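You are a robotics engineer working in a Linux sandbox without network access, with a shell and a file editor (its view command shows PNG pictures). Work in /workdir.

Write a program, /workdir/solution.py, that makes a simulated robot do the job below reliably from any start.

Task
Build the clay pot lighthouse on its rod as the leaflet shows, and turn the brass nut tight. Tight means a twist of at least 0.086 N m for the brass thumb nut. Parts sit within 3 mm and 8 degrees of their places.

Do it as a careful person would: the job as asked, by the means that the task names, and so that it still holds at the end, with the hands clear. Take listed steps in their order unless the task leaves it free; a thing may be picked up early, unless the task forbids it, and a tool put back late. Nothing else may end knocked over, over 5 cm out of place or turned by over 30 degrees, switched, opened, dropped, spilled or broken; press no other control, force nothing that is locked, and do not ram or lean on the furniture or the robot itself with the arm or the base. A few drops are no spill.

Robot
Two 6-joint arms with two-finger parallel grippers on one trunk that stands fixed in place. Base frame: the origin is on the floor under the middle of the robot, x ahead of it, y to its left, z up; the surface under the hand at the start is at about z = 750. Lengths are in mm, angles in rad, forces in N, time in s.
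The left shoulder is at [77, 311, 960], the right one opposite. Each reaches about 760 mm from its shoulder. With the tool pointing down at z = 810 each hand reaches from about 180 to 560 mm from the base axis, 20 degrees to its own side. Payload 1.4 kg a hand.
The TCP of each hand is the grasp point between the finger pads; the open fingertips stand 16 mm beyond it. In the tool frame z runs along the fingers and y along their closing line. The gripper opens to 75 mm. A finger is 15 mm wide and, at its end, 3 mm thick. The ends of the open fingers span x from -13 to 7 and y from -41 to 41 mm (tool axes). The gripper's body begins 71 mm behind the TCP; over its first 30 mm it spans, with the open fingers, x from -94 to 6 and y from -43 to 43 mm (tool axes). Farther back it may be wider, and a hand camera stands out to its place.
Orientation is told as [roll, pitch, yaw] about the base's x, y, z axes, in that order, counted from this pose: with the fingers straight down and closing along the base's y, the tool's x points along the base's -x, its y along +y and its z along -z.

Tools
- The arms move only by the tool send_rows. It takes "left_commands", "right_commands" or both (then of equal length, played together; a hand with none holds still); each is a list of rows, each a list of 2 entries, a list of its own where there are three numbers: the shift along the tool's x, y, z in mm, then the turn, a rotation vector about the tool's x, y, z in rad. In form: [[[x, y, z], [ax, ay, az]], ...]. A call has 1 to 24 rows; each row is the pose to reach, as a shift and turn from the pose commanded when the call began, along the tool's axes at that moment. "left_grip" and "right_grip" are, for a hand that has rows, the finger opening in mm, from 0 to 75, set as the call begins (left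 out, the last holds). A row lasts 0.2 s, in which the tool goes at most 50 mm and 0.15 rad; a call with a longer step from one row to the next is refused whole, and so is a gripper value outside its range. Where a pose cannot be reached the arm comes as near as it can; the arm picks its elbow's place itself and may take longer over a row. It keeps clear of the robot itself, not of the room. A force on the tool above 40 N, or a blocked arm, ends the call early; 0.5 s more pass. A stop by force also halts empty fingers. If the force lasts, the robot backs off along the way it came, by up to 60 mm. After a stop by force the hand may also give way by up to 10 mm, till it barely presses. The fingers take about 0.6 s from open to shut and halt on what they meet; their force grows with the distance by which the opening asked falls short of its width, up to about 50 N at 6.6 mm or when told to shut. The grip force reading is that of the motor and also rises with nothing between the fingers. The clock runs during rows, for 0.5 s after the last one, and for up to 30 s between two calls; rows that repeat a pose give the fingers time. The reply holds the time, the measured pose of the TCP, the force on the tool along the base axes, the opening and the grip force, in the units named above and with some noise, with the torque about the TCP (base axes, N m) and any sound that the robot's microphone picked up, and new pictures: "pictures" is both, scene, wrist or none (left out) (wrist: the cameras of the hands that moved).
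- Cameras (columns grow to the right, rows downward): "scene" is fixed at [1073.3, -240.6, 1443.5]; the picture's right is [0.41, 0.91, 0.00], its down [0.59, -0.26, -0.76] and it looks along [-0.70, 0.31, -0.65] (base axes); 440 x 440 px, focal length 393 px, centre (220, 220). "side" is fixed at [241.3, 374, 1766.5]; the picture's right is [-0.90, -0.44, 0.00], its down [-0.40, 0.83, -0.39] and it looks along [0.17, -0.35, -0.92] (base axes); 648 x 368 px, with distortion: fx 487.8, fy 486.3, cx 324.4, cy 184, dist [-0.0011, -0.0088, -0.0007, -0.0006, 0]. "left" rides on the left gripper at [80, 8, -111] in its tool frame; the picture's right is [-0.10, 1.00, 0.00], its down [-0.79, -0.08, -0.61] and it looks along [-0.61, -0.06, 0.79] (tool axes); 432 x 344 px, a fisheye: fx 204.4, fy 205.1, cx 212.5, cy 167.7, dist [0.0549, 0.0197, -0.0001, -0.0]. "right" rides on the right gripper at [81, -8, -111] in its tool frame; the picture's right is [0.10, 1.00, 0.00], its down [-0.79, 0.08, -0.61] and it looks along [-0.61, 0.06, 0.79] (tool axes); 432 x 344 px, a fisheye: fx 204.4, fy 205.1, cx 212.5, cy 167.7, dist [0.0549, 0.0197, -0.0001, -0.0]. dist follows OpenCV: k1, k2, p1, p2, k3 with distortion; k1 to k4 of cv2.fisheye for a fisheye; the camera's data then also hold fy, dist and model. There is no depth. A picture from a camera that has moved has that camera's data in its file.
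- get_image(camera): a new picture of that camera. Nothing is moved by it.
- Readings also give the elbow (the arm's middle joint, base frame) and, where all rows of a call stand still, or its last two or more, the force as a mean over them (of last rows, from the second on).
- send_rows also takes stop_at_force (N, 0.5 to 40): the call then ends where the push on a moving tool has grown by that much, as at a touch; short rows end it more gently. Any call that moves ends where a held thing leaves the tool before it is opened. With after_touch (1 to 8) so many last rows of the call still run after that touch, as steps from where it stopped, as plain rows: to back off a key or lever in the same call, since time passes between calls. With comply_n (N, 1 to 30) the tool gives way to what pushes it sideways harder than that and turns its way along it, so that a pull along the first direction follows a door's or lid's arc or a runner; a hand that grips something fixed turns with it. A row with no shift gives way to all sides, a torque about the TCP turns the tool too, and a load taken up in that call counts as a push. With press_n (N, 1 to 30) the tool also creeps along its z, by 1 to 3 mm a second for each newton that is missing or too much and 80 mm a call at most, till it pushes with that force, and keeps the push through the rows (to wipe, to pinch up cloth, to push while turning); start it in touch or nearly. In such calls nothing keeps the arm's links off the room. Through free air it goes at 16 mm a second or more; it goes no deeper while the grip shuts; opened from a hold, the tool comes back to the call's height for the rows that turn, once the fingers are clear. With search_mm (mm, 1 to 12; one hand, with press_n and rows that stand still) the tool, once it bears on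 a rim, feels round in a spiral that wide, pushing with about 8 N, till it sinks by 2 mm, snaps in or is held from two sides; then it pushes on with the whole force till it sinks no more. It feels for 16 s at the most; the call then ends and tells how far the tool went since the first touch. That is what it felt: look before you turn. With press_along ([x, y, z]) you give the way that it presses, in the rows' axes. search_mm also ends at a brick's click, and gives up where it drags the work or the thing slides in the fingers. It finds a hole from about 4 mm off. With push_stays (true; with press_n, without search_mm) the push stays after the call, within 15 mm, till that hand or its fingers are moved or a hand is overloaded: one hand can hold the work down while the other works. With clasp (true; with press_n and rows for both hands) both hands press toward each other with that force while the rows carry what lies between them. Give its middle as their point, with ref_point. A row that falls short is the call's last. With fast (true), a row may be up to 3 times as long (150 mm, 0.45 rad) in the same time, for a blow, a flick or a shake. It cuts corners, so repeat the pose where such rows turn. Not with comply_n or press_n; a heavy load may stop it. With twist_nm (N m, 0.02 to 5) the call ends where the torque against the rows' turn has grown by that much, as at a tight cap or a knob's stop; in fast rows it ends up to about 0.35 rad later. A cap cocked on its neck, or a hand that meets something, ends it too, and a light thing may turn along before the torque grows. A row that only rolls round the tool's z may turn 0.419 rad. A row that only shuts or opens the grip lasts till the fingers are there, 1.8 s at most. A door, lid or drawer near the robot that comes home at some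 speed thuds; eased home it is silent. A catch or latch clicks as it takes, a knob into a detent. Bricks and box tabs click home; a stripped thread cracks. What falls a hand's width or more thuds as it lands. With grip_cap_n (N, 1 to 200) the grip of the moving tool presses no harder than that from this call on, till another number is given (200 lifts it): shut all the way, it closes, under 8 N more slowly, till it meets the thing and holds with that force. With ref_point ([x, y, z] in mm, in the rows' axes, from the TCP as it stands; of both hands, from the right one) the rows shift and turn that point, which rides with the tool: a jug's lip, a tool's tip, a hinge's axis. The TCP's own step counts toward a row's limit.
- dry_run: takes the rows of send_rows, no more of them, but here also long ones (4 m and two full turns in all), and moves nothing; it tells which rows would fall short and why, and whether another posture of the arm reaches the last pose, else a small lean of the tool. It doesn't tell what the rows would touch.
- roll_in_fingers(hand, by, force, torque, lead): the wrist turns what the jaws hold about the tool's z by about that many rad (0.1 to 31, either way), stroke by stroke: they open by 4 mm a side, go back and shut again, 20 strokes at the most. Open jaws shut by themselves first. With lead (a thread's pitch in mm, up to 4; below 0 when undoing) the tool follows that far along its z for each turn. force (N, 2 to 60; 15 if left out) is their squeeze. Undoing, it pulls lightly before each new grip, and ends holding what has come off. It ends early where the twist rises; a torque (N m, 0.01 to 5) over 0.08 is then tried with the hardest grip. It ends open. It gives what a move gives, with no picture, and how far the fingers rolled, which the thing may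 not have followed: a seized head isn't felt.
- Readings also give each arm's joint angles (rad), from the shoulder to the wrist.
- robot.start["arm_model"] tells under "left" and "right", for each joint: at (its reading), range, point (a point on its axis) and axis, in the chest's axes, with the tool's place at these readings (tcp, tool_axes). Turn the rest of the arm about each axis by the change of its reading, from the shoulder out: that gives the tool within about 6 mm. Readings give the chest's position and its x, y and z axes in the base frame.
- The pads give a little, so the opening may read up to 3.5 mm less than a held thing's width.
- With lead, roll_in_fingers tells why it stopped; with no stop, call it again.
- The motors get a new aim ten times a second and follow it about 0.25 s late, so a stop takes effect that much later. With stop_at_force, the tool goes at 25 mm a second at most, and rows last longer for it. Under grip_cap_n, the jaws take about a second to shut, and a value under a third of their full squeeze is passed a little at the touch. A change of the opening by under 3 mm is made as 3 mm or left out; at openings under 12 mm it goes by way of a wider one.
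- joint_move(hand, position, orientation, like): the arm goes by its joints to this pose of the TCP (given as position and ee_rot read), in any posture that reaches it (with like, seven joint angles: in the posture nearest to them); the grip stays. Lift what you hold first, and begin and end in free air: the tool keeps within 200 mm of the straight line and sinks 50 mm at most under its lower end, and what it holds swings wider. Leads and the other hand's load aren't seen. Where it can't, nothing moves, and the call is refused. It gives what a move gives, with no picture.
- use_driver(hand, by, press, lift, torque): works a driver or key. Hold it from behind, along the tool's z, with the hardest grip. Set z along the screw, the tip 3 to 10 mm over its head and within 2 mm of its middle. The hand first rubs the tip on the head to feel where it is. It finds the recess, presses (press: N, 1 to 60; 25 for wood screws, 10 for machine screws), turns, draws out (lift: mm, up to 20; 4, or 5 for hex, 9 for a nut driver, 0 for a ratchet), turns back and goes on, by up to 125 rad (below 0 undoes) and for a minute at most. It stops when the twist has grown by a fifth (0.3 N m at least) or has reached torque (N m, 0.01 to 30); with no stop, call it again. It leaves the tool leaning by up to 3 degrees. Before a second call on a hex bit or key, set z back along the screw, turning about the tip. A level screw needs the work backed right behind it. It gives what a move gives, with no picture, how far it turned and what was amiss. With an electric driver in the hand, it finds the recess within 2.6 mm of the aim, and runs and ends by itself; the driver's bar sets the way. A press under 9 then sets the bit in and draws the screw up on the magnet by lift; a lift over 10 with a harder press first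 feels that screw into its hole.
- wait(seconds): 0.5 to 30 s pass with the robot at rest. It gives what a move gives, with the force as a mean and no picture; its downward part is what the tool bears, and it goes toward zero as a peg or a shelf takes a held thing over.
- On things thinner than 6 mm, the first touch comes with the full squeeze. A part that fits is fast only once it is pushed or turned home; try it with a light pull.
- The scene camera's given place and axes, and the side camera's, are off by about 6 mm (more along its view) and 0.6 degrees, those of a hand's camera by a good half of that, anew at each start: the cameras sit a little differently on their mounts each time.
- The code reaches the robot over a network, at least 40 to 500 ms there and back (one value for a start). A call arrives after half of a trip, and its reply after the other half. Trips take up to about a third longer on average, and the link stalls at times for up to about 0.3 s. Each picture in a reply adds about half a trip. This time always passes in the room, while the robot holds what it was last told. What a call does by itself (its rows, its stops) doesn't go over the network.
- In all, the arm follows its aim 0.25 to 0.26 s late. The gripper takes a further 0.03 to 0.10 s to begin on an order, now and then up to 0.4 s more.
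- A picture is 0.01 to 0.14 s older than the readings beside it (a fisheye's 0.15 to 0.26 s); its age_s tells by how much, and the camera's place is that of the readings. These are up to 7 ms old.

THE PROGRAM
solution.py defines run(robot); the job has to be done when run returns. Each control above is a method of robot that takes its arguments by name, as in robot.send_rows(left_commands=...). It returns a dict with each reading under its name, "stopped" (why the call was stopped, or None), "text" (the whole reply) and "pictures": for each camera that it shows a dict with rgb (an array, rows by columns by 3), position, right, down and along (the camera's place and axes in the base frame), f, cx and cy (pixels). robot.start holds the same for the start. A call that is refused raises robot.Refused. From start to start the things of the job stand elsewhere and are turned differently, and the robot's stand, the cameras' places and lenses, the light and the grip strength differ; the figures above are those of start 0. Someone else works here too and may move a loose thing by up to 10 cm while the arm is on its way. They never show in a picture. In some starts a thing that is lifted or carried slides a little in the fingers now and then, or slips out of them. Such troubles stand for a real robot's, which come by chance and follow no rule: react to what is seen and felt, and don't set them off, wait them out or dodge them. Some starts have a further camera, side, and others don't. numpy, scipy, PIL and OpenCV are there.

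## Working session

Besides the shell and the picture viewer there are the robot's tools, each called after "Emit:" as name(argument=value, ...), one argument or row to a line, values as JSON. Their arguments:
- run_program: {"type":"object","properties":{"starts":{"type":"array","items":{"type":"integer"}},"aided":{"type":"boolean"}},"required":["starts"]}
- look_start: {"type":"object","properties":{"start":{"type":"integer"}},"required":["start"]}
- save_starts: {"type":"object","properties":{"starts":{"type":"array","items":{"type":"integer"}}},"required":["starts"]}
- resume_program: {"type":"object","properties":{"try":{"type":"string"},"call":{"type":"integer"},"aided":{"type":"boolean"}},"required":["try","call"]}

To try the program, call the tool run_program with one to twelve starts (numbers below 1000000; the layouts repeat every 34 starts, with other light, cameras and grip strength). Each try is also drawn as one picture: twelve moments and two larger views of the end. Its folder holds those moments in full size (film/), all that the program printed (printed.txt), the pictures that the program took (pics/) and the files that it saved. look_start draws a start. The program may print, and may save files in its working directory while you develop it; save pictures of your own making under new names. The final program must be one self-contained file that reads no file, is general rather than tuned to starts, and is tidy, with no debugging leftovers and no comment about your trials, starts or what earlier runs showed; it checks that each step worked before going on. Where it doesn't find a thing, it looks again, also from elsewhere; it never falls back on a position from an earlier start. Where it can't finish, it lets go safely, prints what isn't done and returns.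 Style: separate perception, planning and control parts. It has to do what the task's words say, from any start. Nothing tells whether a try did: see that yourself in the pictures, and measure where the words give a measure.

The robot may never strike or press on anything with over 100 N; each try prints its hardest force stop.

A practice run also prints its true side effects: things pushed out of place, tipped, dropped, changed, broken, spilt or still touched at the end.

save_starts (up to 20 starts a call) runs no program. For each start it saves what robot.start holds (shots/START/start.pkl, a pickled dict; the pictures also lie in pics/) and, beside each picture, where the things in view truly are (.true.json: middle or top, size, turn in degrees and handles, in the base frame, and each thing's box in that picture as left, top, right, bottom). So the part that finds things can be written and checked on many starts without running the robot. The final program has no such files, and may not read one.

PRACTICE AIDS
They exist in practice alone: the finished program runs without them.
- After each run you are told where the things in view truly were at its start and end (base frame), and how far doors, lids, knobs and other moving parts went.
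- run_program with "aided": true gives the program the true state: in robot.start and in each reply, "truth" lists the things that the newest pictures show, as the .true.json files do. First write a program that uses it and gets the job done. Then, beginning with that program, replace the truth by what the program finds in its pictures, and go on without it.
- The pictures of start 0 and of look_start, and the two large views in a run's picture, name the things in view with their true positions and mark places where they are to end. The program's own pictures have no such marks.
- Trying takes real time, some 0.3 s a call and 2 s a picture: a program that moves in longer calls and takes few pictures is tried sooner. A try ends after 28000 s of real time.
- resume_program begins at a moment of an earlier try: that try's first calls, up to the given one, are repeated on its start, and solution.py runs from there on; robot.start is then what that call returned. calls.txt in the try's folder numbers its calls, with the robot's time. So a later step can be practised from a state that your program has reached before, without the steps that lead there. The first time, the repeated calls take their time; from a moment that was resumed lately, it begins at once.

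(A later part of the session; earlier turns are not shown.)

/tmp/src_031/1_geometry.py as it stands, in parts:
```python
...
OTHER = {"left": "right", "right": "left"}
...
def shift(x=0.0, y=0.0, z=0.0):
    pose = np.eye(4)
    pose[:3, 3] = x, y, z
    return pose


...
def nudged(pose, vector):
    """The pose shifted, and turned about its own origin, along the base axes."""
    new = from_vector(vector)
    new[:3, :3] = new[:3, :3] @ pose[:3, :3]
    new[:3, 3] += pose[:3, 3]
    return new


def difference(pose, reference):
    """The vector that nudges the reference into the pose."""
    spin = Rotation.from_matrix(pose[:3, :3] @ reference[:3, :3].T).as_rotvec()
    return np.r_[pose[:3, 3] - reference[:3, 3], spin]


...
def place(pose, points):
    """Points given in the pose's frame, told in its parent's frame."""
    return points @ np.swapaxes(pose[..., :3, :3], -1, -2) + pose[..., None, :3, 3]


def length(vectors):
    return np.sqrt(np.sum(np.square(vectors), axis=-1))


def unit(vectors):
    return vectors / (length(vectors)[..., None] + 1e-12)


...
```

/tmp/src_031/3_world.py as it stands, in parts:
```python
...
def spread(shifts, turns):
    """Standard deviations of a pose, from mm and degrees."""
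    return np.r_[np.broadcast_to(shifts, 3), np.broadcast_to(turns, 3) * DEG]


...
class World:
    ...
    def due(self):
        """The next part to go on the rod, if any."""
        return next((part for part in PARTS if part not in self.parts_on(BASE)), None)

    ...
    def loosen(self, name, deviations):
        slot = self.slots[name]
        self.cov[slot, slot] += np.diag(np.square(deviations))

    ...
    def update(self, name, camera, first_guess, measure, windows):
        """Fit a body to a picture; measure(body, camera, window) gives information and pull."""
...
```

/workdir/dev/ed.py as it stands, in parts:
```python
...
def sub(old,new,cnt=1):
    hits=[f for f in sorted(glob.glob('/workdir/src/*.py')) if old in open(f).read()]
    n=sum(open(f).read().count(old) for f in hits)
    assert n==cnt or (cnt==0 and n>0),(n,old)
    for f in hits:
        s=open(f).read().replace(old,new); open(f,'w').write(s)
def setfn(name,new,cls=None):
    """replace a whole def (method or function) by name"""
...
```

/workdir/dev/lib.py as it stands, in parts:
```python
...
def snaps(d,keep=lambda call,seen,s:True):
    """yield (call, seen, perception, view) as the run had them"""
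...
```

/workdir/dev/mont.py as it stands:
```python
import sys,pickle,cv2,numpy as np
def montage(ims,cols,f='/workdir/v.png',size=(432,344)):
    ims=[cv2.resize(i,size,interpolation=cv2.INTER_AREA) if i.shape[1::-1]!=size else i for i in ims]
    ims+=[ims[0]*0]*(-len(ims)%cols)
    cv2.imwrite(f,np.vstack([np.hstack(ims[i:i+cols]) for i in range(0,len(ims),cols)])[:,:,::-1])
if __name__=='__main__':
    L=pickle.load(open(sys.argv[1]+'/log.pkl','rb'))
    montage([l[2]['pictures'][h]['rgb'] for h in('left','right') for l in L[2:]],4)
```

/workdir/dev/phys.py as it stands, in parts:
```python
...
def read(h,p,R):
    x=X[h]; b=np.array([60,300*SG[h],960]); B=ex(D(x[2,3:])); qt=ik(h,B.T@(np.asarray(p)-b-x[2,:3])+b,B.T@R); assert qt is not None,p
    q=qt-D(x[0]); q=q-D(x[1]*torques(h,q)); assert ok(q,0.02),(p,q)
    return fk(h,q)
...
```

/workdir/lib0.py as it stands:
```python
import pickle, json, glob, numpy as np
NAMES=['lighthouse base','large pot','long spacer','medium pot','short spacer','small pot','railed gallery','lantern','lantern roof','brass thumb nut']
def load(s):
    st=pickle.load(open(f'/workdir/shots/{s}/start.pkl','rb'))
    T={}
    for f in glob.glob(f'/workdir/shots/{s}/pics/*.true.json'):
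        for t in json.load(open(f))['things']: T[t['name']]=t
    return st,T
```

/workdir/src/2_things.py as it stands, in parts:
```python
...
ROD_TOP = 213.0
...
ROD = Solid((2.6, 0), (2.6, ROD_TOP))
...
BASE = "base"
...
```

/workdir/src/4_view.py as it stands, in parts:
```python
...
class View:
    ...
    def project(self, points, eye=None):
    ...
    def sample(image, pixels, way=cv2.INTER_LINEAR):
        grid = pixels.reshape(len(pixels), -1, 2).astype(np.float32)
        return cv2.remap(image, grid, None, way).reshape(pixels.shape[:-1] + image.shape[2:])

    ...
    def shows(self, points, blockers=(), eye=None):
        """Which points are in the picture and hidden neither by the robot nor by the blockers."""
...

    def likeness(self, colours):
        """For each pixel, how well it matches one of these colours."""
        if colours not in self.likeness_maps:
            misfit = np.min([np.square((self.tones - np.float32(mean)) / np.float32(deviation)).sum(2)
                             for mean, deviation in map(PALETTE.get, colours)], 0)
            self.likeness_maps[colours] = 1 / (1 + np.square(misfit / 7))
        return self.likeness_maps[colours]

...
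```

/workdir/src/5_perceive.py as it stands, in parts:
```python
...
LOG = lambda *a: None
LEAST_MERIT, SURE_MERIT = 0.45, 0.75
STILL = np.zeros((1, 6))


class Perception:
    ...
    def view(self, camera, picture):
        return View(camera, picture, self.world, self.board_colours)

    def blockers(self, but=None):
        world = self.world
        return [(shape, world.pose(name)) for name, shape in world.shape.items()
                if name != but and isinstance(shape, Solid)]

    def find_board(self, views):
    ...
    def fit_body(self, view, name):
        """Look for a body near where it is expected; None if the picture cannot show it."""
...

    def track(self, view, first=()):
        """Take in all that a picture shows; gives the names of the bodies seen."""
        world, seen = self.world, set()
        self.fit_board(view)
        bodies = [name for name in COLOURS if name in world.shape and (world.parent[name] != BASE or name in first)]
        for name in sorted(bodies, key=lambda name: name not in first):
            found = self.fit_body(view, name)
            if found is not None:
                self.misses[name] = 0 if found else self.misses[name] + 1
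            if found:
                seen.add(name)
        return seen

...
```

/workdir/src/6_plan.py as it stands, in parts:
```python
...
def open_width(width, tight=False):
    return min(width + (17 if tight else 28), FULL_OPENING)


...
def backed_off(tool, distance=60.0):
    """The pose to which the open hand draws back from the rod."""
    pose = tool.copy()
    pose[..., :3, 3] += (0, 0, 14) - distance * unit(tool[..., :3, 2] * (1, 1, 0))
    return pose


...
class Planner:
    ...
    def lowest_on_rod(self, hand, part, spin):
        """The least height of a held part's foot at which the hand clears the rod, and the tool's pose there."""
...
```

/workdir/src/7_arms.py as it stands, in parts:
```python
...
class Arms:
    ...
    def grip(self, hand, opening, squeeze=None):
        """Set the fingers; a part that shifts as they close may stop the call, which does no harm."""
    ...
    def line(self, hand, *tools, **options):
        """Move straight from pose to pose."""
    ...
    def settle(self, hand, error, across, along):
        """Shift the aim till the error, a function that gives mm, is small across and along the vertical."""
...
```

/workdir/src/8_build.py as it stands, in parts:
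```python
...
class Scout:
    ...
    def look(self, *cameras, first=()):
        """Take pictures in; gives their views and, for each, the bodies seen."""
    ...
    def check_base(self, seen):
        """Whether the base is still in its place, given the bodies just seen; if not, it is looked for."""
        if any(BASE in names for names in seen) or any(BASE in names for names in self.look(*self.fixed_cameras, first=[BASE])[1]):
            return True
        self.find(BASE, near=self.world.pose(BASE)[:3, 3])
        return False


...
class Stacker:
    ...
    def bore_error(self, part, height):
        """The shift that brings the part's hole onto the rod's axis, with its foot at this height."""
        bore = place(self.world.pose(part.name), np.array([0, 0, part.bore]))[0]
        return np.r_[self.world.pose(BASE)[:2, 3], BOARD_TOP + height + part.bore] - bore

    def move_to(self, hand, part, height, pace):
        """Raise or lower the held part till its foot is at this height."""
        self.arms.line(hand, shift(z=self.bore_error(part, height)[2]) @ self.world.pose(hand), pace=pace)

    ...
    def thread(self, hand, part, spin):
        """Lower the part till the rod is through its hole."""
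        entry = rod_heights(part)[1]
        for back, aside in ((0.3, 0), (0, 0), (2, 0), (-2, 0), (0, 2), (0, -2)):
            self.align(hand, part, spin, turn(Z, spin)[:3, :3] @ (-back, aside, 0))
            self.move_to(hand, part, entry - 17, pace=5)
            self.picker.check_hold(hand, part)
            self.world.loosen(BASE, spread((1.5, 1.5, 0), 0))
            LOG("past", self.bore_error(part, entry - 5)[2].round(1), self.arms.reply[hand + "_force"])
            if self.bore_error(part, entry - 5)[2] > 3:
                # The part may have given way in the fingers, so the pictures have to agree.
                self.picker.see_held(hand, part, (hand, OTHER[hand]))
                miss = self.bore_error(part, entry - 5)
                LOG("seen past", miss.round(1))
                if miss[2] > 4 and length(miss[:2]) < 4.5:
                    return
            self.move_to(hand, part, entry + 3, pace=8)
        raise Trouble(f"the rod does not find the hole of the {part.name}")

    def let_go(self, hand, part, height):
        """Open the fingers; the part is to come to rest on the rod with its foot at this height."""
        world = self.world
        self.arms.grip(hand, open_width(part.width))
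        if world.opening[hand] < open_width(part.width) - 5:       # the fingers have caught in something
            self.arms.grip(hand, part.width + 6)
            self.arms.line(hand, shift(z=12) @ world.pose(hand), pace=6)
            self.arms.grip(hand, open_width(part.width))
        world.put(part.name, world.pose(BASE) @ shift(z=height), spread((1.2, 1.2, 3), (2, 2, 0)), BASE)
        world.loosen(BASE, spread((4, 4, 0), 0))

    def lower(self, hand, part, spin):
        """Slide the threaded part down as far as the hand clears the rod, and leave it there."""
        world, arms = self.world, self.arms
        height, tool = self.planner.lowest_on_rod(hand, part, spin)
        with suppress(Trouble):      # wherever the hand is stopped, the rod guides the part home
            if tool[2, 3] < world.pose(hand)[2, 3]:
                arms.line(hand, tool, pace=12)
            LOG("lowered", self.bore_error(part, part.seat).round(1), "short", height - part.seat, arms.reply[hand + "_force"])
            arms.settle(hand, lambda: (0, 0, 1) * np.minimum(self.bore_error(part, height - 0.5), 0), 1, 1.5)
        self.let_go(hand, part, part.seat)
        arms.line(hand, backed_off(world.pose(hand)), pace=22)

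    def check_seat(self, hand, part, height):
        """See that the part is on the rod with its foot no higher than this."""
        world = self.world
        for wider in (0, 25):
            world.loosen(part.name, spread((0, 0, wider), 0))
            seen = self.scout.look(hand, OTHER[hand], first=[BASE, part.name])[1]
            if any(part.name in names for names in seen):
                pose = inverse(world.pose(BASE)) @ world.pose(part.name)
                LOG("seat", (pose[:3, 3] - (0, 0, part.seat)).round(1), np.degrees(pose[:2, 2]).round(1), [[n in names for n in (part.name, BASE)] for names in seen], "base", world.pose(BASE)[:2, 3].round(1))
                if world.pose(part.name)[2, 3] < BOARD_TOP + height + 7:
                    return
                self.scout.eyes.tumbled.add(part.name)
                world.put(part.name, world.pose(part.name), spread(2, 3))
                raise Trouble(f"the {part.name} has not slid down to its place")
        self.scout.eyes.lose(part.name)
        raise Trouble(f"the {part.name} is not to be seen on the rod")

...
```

View /workdir/v.png

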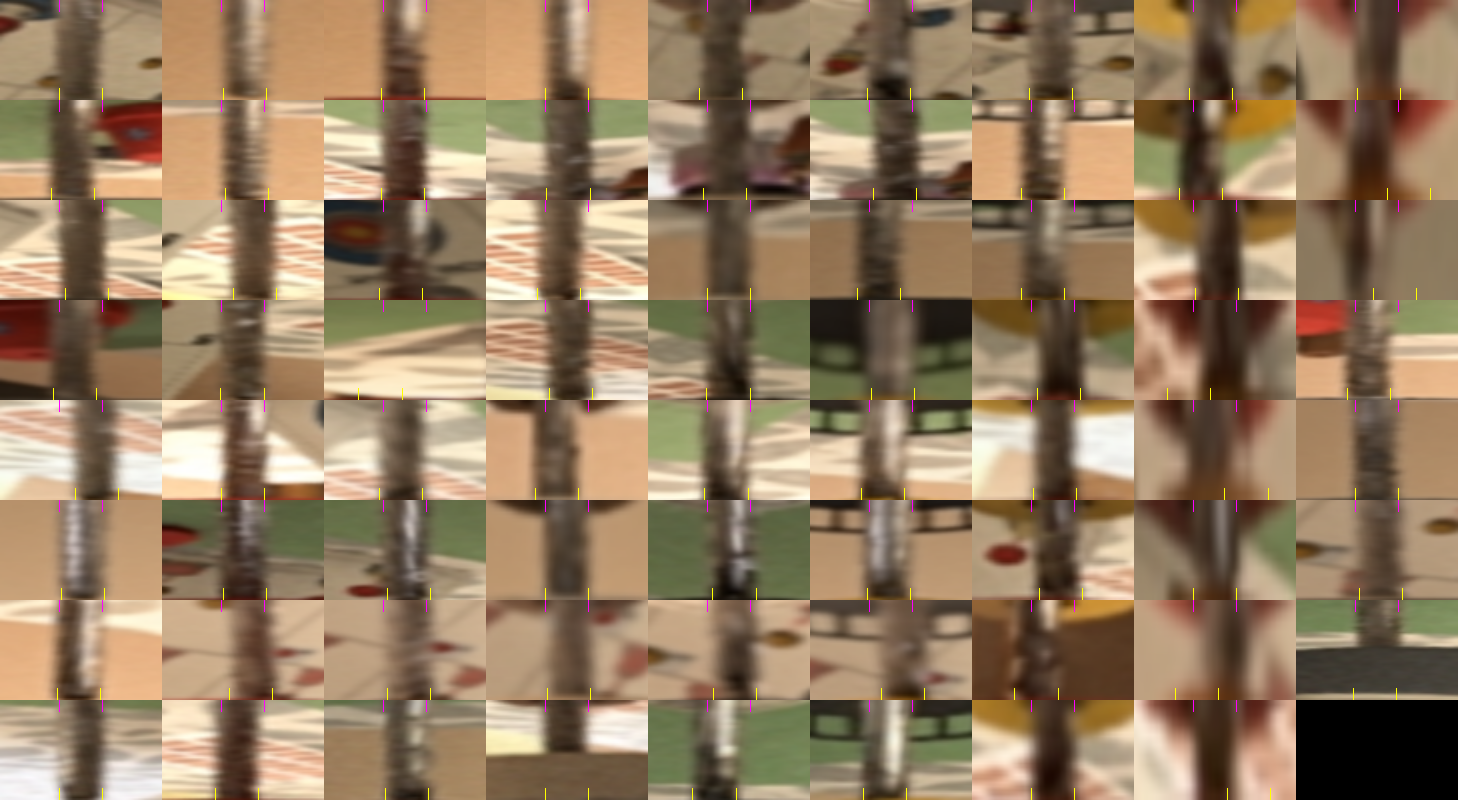

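```bash
cd /workdir; cat dev/ed.py; cat > /tmp/e.py <<'EOF'
exec(open('/workdir/dev/ed.py').read())
sub('''    def likeness(self, colours):''','''    def seek_rod(self, pose, blockers, reach):
        """A point on the rod's last bare stretch, the way across the line of sight, and how far that way it shows."""
        eye = self.pose[:3, 3]
        axis = place(pose, np.outer(np.arange(20, ROD_TOP, 0.7), Z))
        across = unit(np.cross(Z, pose[:3, 3] - eye))
        for beside in (across, -across, unit(eye - axis[-1])):
            axis = axis[self.shows(axis + (ROD.radius + 0.3) * beside, blockers)]
        if len(axis) < 20:
            return None
        axis, steps = axis[-60:], np.arange(-reach - 8, reach + 8, 0.25)
        strip = self.sample(self.image, self.project(axis[:, None] + steps[:, None] * across), cv2.INTER_CUBIC)
        slopes = np.minimum(length(np.gradient(strip, 0.25, axis=1)), 25).mean(0)
        offsets = np.arange(-reach, reach, 0.05)
        flanks, outside = (np.array([np.interp(offsets + side * radius, steps, slopes) for side in (-1, 1)])
                           for radius in (ROD.radius, ROD.radius + 1.9))
        merits = np.sum(flanks - outside, 0)
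        best = merits.argmax()
        return (axis.mean(0), across, offsets[best]) if merits[best] > 13 and flanks[:, best].min() > 5 else None

    def likeness(self, colours):''')
sub('''    def track(self, view, first=()):''','''    def fit_rod(self, view):
        """Take in where the rod shows from near by, also if the base has been shoved aside."""
        world, pose = self.world, self.world.pose(BASE)
        if not view.hand or length(place(pose, ROD_TOP * Z) - view.pose[:3, 3]) > ROD_SIGHT:
            return False
        found = view.seek_rod(pose, self.blockers(BASE), 4) or view.seek_rod(pose, self.blockers(BASE), 30)
        if found is None:
            return False
        point, across, offset = found
        LOG("rod", round(offset, 1))
        row = np.r_[across, np.cross(point - pose[:3, 3], across)]
        world.loosen(BASE, max(abs(offset) - 2, 0) * spread((1, 1, 0), 0))
        told = np.outer(row, row) / ROD_NOISE ** 2, row * offset / ROD_NOISE ** 2, 1.0
        _, world.state, world.cov = world.update(BASE, view.camera, np.zeros(6), lambda *_: told, [None])
        view.pose = world.pose(view.camera)
        return True

    def track(self, view, first=()):''')
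sub('''            found = self.fit_body(view, name)
            if found is not None:''','''            at_rod = name == BASE and self.fit_rod(view)
            found = self.fit_body(view, name) or at_rod or None if at_rod else self.fit_body(view, name)
            if found is not None:''')
sub('''STILL = np.zeros((1, 6))''','''STILL = np.zeros((1, 6))
ROD_SIGHT, ROD_NOISE = 200.0, 0.3      # from this near, a hand's camera tells the rod's place this well''')
EOF
python3 /tmp/e.py; sed -n 1,40p src/1_geometry.py
```

```text
import glob
def sub(old,new,cnt=1):
    hits=[f for f in sorted(glob.glob('/workdir/src/*.py')) if old in open(f).read()]
    n=sum(open(f).read().count(old) for f in hits)
    assert n==cnt or (cnt==0 and n>0),(n,old)
    for f in hits:
        s=open(f).read().replace(old,new); open(f,'w').write(s)
def setfn(name,new,cls=None):
    """replace a whole def (method or function) by name"""
    import re
    for f in sorted(glob.glob('/workdir/src/*.py')):
        s=open(f).read(); ind=len(new)-len(new.lstrip(' '))
        ms=[m for m in re.finditer(r'^ {%d}def %s\('%(ind,name),s,re.M)]
        if cls: ms=[m for m in ms if re.findall(r'^class (\w+)',s[:m.start()],re.M)[-1:]==[cls]]
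        if not ms: continue
        assert len(ms)==1,name
        a=ms[0].start(); e=re.search(r'\n+(?= {0,%d}[^ \n)])'%ind,s[a+1:])
        b=a+1+e.start() if e else len(s.rstrip('\n'))
        open(f,'w').write(s[:a]+new.rstrip('\n')+s[b:]); return
    raise KeyError(name)
"""Build the clay pot lighthouse on its rod and turn the brass nut tight.

The arms read their pose only roughly, so every picture feeds one filter that
holds the places of the parts together with the errors of arms and cameras.
The file has four parts: models, perception, planning and control.
Lengths are in mm, angles in rad, and poses are 4 x 4 matrices.
"""
import itertools
from collections import Counter
from contextlib import suppress
from dataclasses import dataclass, replace

import cv2
import numpy as np
from scipy.sparse.csgraph import dijkstra
from scipy.spatial.transform import Rotation

# =============================================================================
# Models: poses, the robot and the things of the job
# =============================================================================

DEG = np.pi / 180
X, Y, Z = range(3)
HANDS = ("left", "right")
OTHER = {"left": "right", "right": "left"}
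SIDE = {"left": 1, "right": -1}


def shift(x=0.0, y=0.0, z=0.0):
    pose = np.eye(4)
    pose[:3, 3] = x, y, z
    return pose


def turn(axis, angle):
    """A turn about one axis; an array of angles gives an array of poses."""
    pose = np.zeros(np.shape(angle) + (4, 4))
    i, j = (axis + 1) % 3, (axis + 2) % 3
    pose[..., i, i] = pose[..., j, j] = np.cos(angle)
    pose[..., j, i] = np.sin(angle)
```

```bash
cd /workdir; cat > /tmp/e.py <<'EOF'
exec(open('/workdir/dev/ed.py').read())
sub('X, Y, Z = range(3)\n','X, Y, Z = range(3)\nUP = np.array([0.0, 0.0, 1.0])\n')
sub('np.outer(np.arange(20, ROD_TOP, 0.7), Z)','np.outer(np.arange(20, ROD_TOP, 0.7), UP)')
sub('np.cross(Z, pose[:3, 3] - eye)','np.cross(UP, pose[:3, 3] - eye)')
sub('''            at_rod = name == BASE and self.fit_rod(view)
            found = self.fit_body(view, name) or at_rod or None if at_rod else self.fit_body(view, name)
''','''            if name == BASE:
                self.fit_rod(view)
            found = self.fit_body(view, name)
''')
setfn('fit_rod','''    def fit_rod(self, view):
        """Take in where the rod shows from near by, also if the base has been shoved aside."""
        world, pose, blockers = self.world, self.world.pose(BASE), self.blockers(BASE)
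        near = length(place(pose, ROD_TOP * UP)[0] - view.pose[:3, 3]) < ROD_SIGHT
        found = near and (view.seek_rod(pose, blockers, 4) or view.seek_rod(pose, blockers, 30))
        if found:
            point, across, offset = found
            LOG("rod", round(offset, 1))
            row = np.r_[across, np.cross(point - pose[:3, 3], across)]
            told = np.outer(row, row) / ROD_NOISE ** 2, row * offset / ROD_NOISE ** 2, 1.0
            world.loosen(BASE, max(abs(offset) - 2, 0) * spread((1, 1, 0), 0))
            _, world.state, world.cov = world.update(BASE, view.camera, np.zeros(6), lambda *_: told, [None])
            view.pose = world.pose(view.camera)
''')
EOF
python3 /tmp/e.py; cat > dev/t_rod2.py <<'EOF'
exec(open('/workdir/dev/lib.py').read())
import re
from collections import defaultdict
R=defaultdict(list)
for d in sys.argv[1:]:
    for call,seen,per,v in snaps(d,lambda c,s,_:c>30):
        w=per.world
        if not v.hand or BASE not in w.shape: continue
        pose=w.pose(BASE); dist=length(place(pose,ROD_TOP*UP)[0]-v.pose[:3,3]); bl=per.blockers(BASE)
        if dist>520 or '114' in d and 85<call<420: continue
        a=v.seek_rod(pose,bl,4); b=None if a else v.seek_rod(pose,bl,30)
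        side=unit(np.cross(UP,pose[:3,3]-v.pose[:3,3])); 
        f=v.seek_rod(shift(*side*45)@pose,bl,4); g=v.seek_rod(shift(*side*45)@pose,bl,30)
        R[int(dist//50)*50].append((a[2] if a else np.nan,b[2] if b else np.nan,bool(f),bool(g)))
        if dist<200 and (b or a and abs(a[2])>2.3): print(d,call,round(dist),'wide' if b else 'narrow',round((a or b)[2],1),w.due() and w.due().name)
for k in sorted(R):
    r=np.array(R[k],float); a=r[:,0][~np.isnan(r[:,0])]
    print(k,'n',len(r),'found',len(a),'rms %.2f'%np.sqrt(np.mean(a**2)) if len(a) else '','wide',np.sum(~np.isnan(r[:,1])),'false narrow',r[:,2].sum(),'false wide',r[:,3].sum())
EOF
python3 dev/t_rod2.py runs/035_start11[01347] runs/035_start10[67] runs/033_start70
```

```text
runs/035_start110 220 158 narrow -3.3 railed gallery
runs/035_start110 270 151 narrow -3.8 lantern
runs/035_start117 78 144 narrow 2.5 long spacer
runs/035_start107 42 153 narrow 3.2 large pot
runs/035_start107 271 149 narrow -2.6 lantern roof
runs/033_start70 91 136 wide 5.9 large pot
runs/033_start70 101 133 narrow 3.9 large pot
runs/033_start70 111 134 narrow 3.5 large pot
runs/033_start70 128 136 wide 6.8 large pot
runs/033_start70 136 136 wide 6.5 large pot
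runs/033_start70 142 136 wide 8.4 large pot
50 n 3 found 2 rms 0.45 wide 0 false narrow 0.0 false wide 0.0
100 n 315 found 142 rms 0.92 wide 4 false narrow 3.0 false wide 69.0
150 n 171 found 80 rms 1.09 wide 0 false narrow 0.0 false wide 27.0
200 n 67 found 36 rms 0.59 wide 0 false narrow 0.0 false wide 10.0
250 n 47 found 18 rms 0.68 wide 0 false narrow 0.0 false wide 5.0
300 n 368 found 234 rms 1.63 wide 21 false narrow 3.0 false wide 48.0
350 n 174 found 6 rms 1.35 wide 0 false narrow 0.0 false wide 32.0
400 n 9 found 0  wide 0 false narrow 0.0 false wide 0.0
450 n 3 found 2 rms 2.83 wide 0 false narrow 0.0 false wide 0.0
500 n 2 found 2 rms 1.76 wide 0 false narrow 0.0 false wide 0.0
```

```bash
cd /workdir; cat > /tmp/e.py <<'EOF'
exec(open('/workdir/dev/ed.py').read())
sub('''        return (axis.mean(0), across, offsets[best]) if merits[best] > 13 and flanks[:, best].min() > 5 else None
''','''        plain = merits[best] > 12 + reach / 4 and flanks[:, best].min() > 5      # a wide search meets more look-alikes
        return (axis.mean(0), across, offsets[best]) if plain else None
''')
setfn('lower','''    def lower(self, hand, part, spin):
        """Slide the threaded part down as far as the hand clears the rod, and leave it there."""
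        world, arms = self.world, self.arms
        height, tool = self.planner.lowest_on_rod(hand, part, spin)
        start, way = world.pose(hand), difference(tool, world.pose(hand))
        stages = int(np.ceil(max(-way[2], 0) / 30))
        with suppress(Trouble):      # wherever the part sticks or the hand is stopped, the rod guides it home
            for stage in range(stages):
                aim = nudged(start, way * (stage + 1) / stages)
                arms.line(hand, aim, pace=12)
                if length(difference(aim, world.pose(hand))[:3]) > 12:
                    break
            LOG("lowered", self.bore_error(part, part.seat).round(1), "short", height - part.seat, arms.reply[hand + "_force"])
            if self.bore_error(part, height)[2] > -12:
                arms.settle(hand, lambda: UP * np.minimum(self.bore_error(part, height - 0.5), 0), 1, 1.5)
        self.let_go(hand, part, part.seat)
        arms.line(hand, backed_off(world.pose(hand)), pace=22)
''')
sub('''        world = self.world
        self.arms.grip(hand, open_width(part.width))
        if world.opening''','''        world = self.world
        shove = length(self.bore_error(part, height)[:2])      # the rod may have gone aside with the part
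        self.arms.grip(hand, open_width(part.width))
        if world.opening''')
sub('''spread((1.2, 1.2, 3), (2, 2, 0)), BASE)
        world.loosen(BASE, spread((4, 4, 0), 0))''','''spread((1.2, 1.2, 3), (2, 2, 0)), BASE)
        world.loosen(BASE, max(shove / 2, 4) * spread((1, 1, 0), 0))''')
sub('''        for wider in (0, 25):
            world.loosen(part.name, spread((0, 0, wider), 0))
            seen = self.scout.look(hand, OTHER[hand], first=[BASE, part.name])[1]
            if any(part.name in names for names in seen):''','''        for wider in (0, 0, 25):
            world.loosen(part.name, spread((0, 0, wider), 0))
            seen = self.scout.look(hand, OTHER[hand], first=[BASE, part.name])[1]
            if self.scout.check_base(seen) and any(part.name in names for names in seen):''')
sub('''            self.move_to(hand, part, entry + 3, pace=8)
''','''            self.move_to(hand, part, entry + 3, pace=8)
            self.world.loosen(BASE, spread((5, 5, 0), 0))
            self.scout.look(*self.scout.fixed_cameras, first=[BASE])
''')
EOF
python3 /tmp/e.py; python3 dev/t_rod2.py runs/035_start11[0137] runs/035_start10[67] runs/033_start70 | tail -9;  grep -n "short\b\|TROUBLE\|grasp.*lean\|set down" runs/035_start117/trace.txt | sed -n '/roof/,$p' | cut -c1-260
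```

```text
100 n 294 found 135 rms 0.94 wide 0 false narrow 3.0 false wide 0.0
150 n 130 found 67 rms 1.14 wide 0 false narrow 0.0 false wide 4.0
200 n 62 found 33 rms 0.56 wide 0 false narrow 0.0 false wide 0.0
250 n 39 found 14 rms 0.46 wide 0 false narrow 0.0 false wide 1.0
300 n 332 found 212 rms 1.65 wide 6 false narrow 3.0 false wide 7.0
350 n 155 found 6 rms 1.35 wide 0 false narrow 0.0 false wide 0.0
400 n 5 found 0  wide 0 false narrow 0.0 false wide 0.0
450 n 2 found 1 rms 4.00 wide 0 false narrow 0.0 false wide 0.0
500 n 2 found 2 rms 1.76 wide 0 false narrow 0.0 false wide 0.0
78:274/371 grasp lantern roof right lean 40 cost 0.4 open 68 relay False at [247.  58. 778.] z [ 0.2  0.6 -0.8]
80:277/375 grasp lantern roof right lean 48 cost 4.1 open 68 relay False at [241.  58. 776.] z [-0.3  0.3 -0.9]
82:281/383 short ["right hand out of reach, approached as far as the arm can: row 4 (row 4: the arm would meet the robot's body; short by 3.0 mm and 0.0 rad)"]
83:282/385 TROUBLE the right arm fell short
84:282/385 grasp lantern roof right lean 52 cost 11.2 open 68 relay False at [243.  56. 776.] z [-0.2  0.6 -0.8]
86:286/390 short ["right hand out of reach, approached as far as the arm can: row 3 (row 3: the arm would meet the robot's body; short by 8.0 mm and 0.0 rad)"]
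87:287/392 TROUBLE the right arm fell short
88:287/392 grasp lantern roof left lean 52 cost 12.5 open 68 relay False at [246.  61. 778.] z [-0.3 -0.4 -0.9]
90:292/404 short ["left hand out of reach, approached as far as the arm can: row 4 (row 4: the arm would meet the robot's body; short by 4.0 mm and 0.0 rad)"]
92:294/405 short ["left hand out of reach, approached as far as the arm can: row 1 (row 1: the arm would meet the robot's body; short by 6.0 mm and 0.0 rad)"]
93:295/406 short ["left hand out of reach, approached as far as the arm can: row 1 (row 1: the arm would meet the robot's body; short by 6.0 mm and 0.0 rad)"]
94:296/407 short ["left hand out of reach, approached as far as the arm can: row 1 (row 1: the arm would meet the robot's body; short by 6.0 mm and 0.0 rad)"]
95:297/408 short ["left hand out of reach, approached as far as the arm can: row 1 (row 1: the arm would meet the robot's body; short by 6.0 mm and 0.0 rad)"]
96:298/409 short ["left hand out of reach, approached as far as the arm can: row 1 (row 1: the arm would meet the robot's body; short by 6.0 mm and 0.0 rad)"]
97:299/410 short ["left hand out of reach, approached as far as the arm can: row 1 (row 1: the arm would meet the robot's body; short by 6.0 mm and 0.0 rad)"]
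99:301/418 TROUBLE the fingers did not close on the lantern roof as they should
100:301/418 grasp lantern roof right lean 40 cost 13.1 open 68 relay False at [245.  57. 779.] z [-0.2  0.1 -1. ]
102:307/433 short ["right hand out of reach, approached as far as the arm can: row 4 (row 4: the arm would meet the robot's body; short by 6.0 mm and 0.0 rad)"]
104:309/435 short ["right hand out of reach, approached as far as the arm can: row 1 (row 1: the arm would meet the robot's body; short by 6.0 mm and 0.0 rad)"]
105:310/436 short ["right hand out of reach, approached as far as the arm can: row 1 (row 1: the arm would meet the robot's body; short by 5.0 mm and 0.0 rad)"]
106:311/436 short ["right hand out of reach, approached as far as the arm can: row 1 (row 1: the arm would meet the robot's body; short by 6.0 mm and 0.0 rad)"]
107:312/438 short ["right hand out of reach, approached as far as the arm can: row 1 (row 1: the arm would meet the robot's body; short by 6.0 mm and 0.0 rad)"]
108:313/438 short ["right hand out of reach, approached as far as the arm can: row 1 (row 1: the arm would meet the robot's body; short by 6.0 mm and 0.0 rad)"]
109:314/439 short ["right hand out of reach, approached as far as the arm can: row 1 (row 1: the arm would meet the robot's body; short by 5.0 mm and 0.0 rad)"]
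111:316/447 TROUBLE the fingers did not close on the lantern roof as they should
112:316/447 grasp lantern roof left lean 20 cost 14.8 open 68 relay True at [240.  58. 777.] z [ 0.1  0.  -1. ]
114:321/459 grasp lantern roof right lean 44 cost 7.5 open 68 relay False at [234.  53. 768.] z [-0.6  0.3 -0.7]
116:325/469 grasp lantern roof right lean 52 cost 12.9 open 68 relay False at [229.  53. 773.] z [-0.5  0.4 -0.8]
124:353/504 lowered [ 0.3 -1.  -2. ] short 1.5 [0.2, 0.3, 0.9]
126:357/507 grasp brass thumb nut left lean 40 cost 1.0 open 50 relay False at [447. 235. 780.] z [ 0.6 -0.1 -0.8]
```

```bash
cd /workdir; cat dev/t_body.py; ls dev; grep -l "robot's body" runs/*/trace.txt
```

```text
exec(open('/workdir/dev/lib.py').read())
import re
D=sum((pickle.load(open(f'/workdir/runs/034_start{s}/dry.pkl','rb')) for s in (10,25)),[])
B=[];OK=[];kinds=Counter()
for A,T,t in D:
    m=re.match(r"left hand would fall short: row ([\d, ]+) \(row (\d): ([^;]*); short by ([\d.]+) mm and ([\d.]+)",t)
    kinds[(m[1],m[3][:40]) if m else t[:30]]+=1
    if not m: OK.append(T); continue
    if m[1]=='3' and 'body' in m[3] and float(m[5])<.01 and float(m[4])<length((A-T)[:3,3])-3: B.append(shift(*unit((A-T)[:3,3])*float(m[4]))@T)
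    if m[2]=='2' and 'body' in m[3] and float(m[5])<.01 and float(m[4])<57: B.append(shift(z=float(m[4]))@A)
B=np.array(B);OK=np.array(OK)
if __name__=='__main__':
    print(kinds,len(B),len(OK))
    sh=lambda T:link_frames(SHOULDER['left'],joints_for(SHOULDER['left'],T))
    F=sh(B); c,r=arm_balls(F); fb=np.vstack(on_fingers(FINGER_BALLS,75))
    paw=PLATFORM.distance(place(B,PAW)).min(-1); cam=PLATFORM.distance(c[:,-2:]).min(-1); palm=PLATFORM.distance(c[:,12:-5]).min(-1)
    import matplotlib
__pycache__
ba.py
ba10.pkl
cal1.py
calls.py
col.pkl
col.py
dry.py
ed.py
em.py
fake.py
ffit.py
hard.py
kfit.py
kin.py
lib.py
mask_left.npy
mask_right.npy
mk.sh
mont.py
mounts.pkl
phys.py
pics.py
replay.py
show.py
t3.py
t4.py
t5.py
t_board.py
t_body.py
t_cal.py
t_cast.py
t_col.py
t_det.py
t_det2.py
t_gal.py
t_plan.py
t_plat.py
t_rod.py
t_rod2.py
t_shape.py
t_survey.py
t_why.py
t_width.py
tail.py
tr.sh
trk.py
v1.py
vers
vis.py
runs/024_start1/trace.txt
runs/031_start24/trace.txt
runs/032_start24/trace.txt
runs/033_start74/trace.txt
runs/033_start76/trace.txt
runs/033_start80/trace.txt
runs/033_start89/trace.txt
runs/035_start117/trace.txt
```

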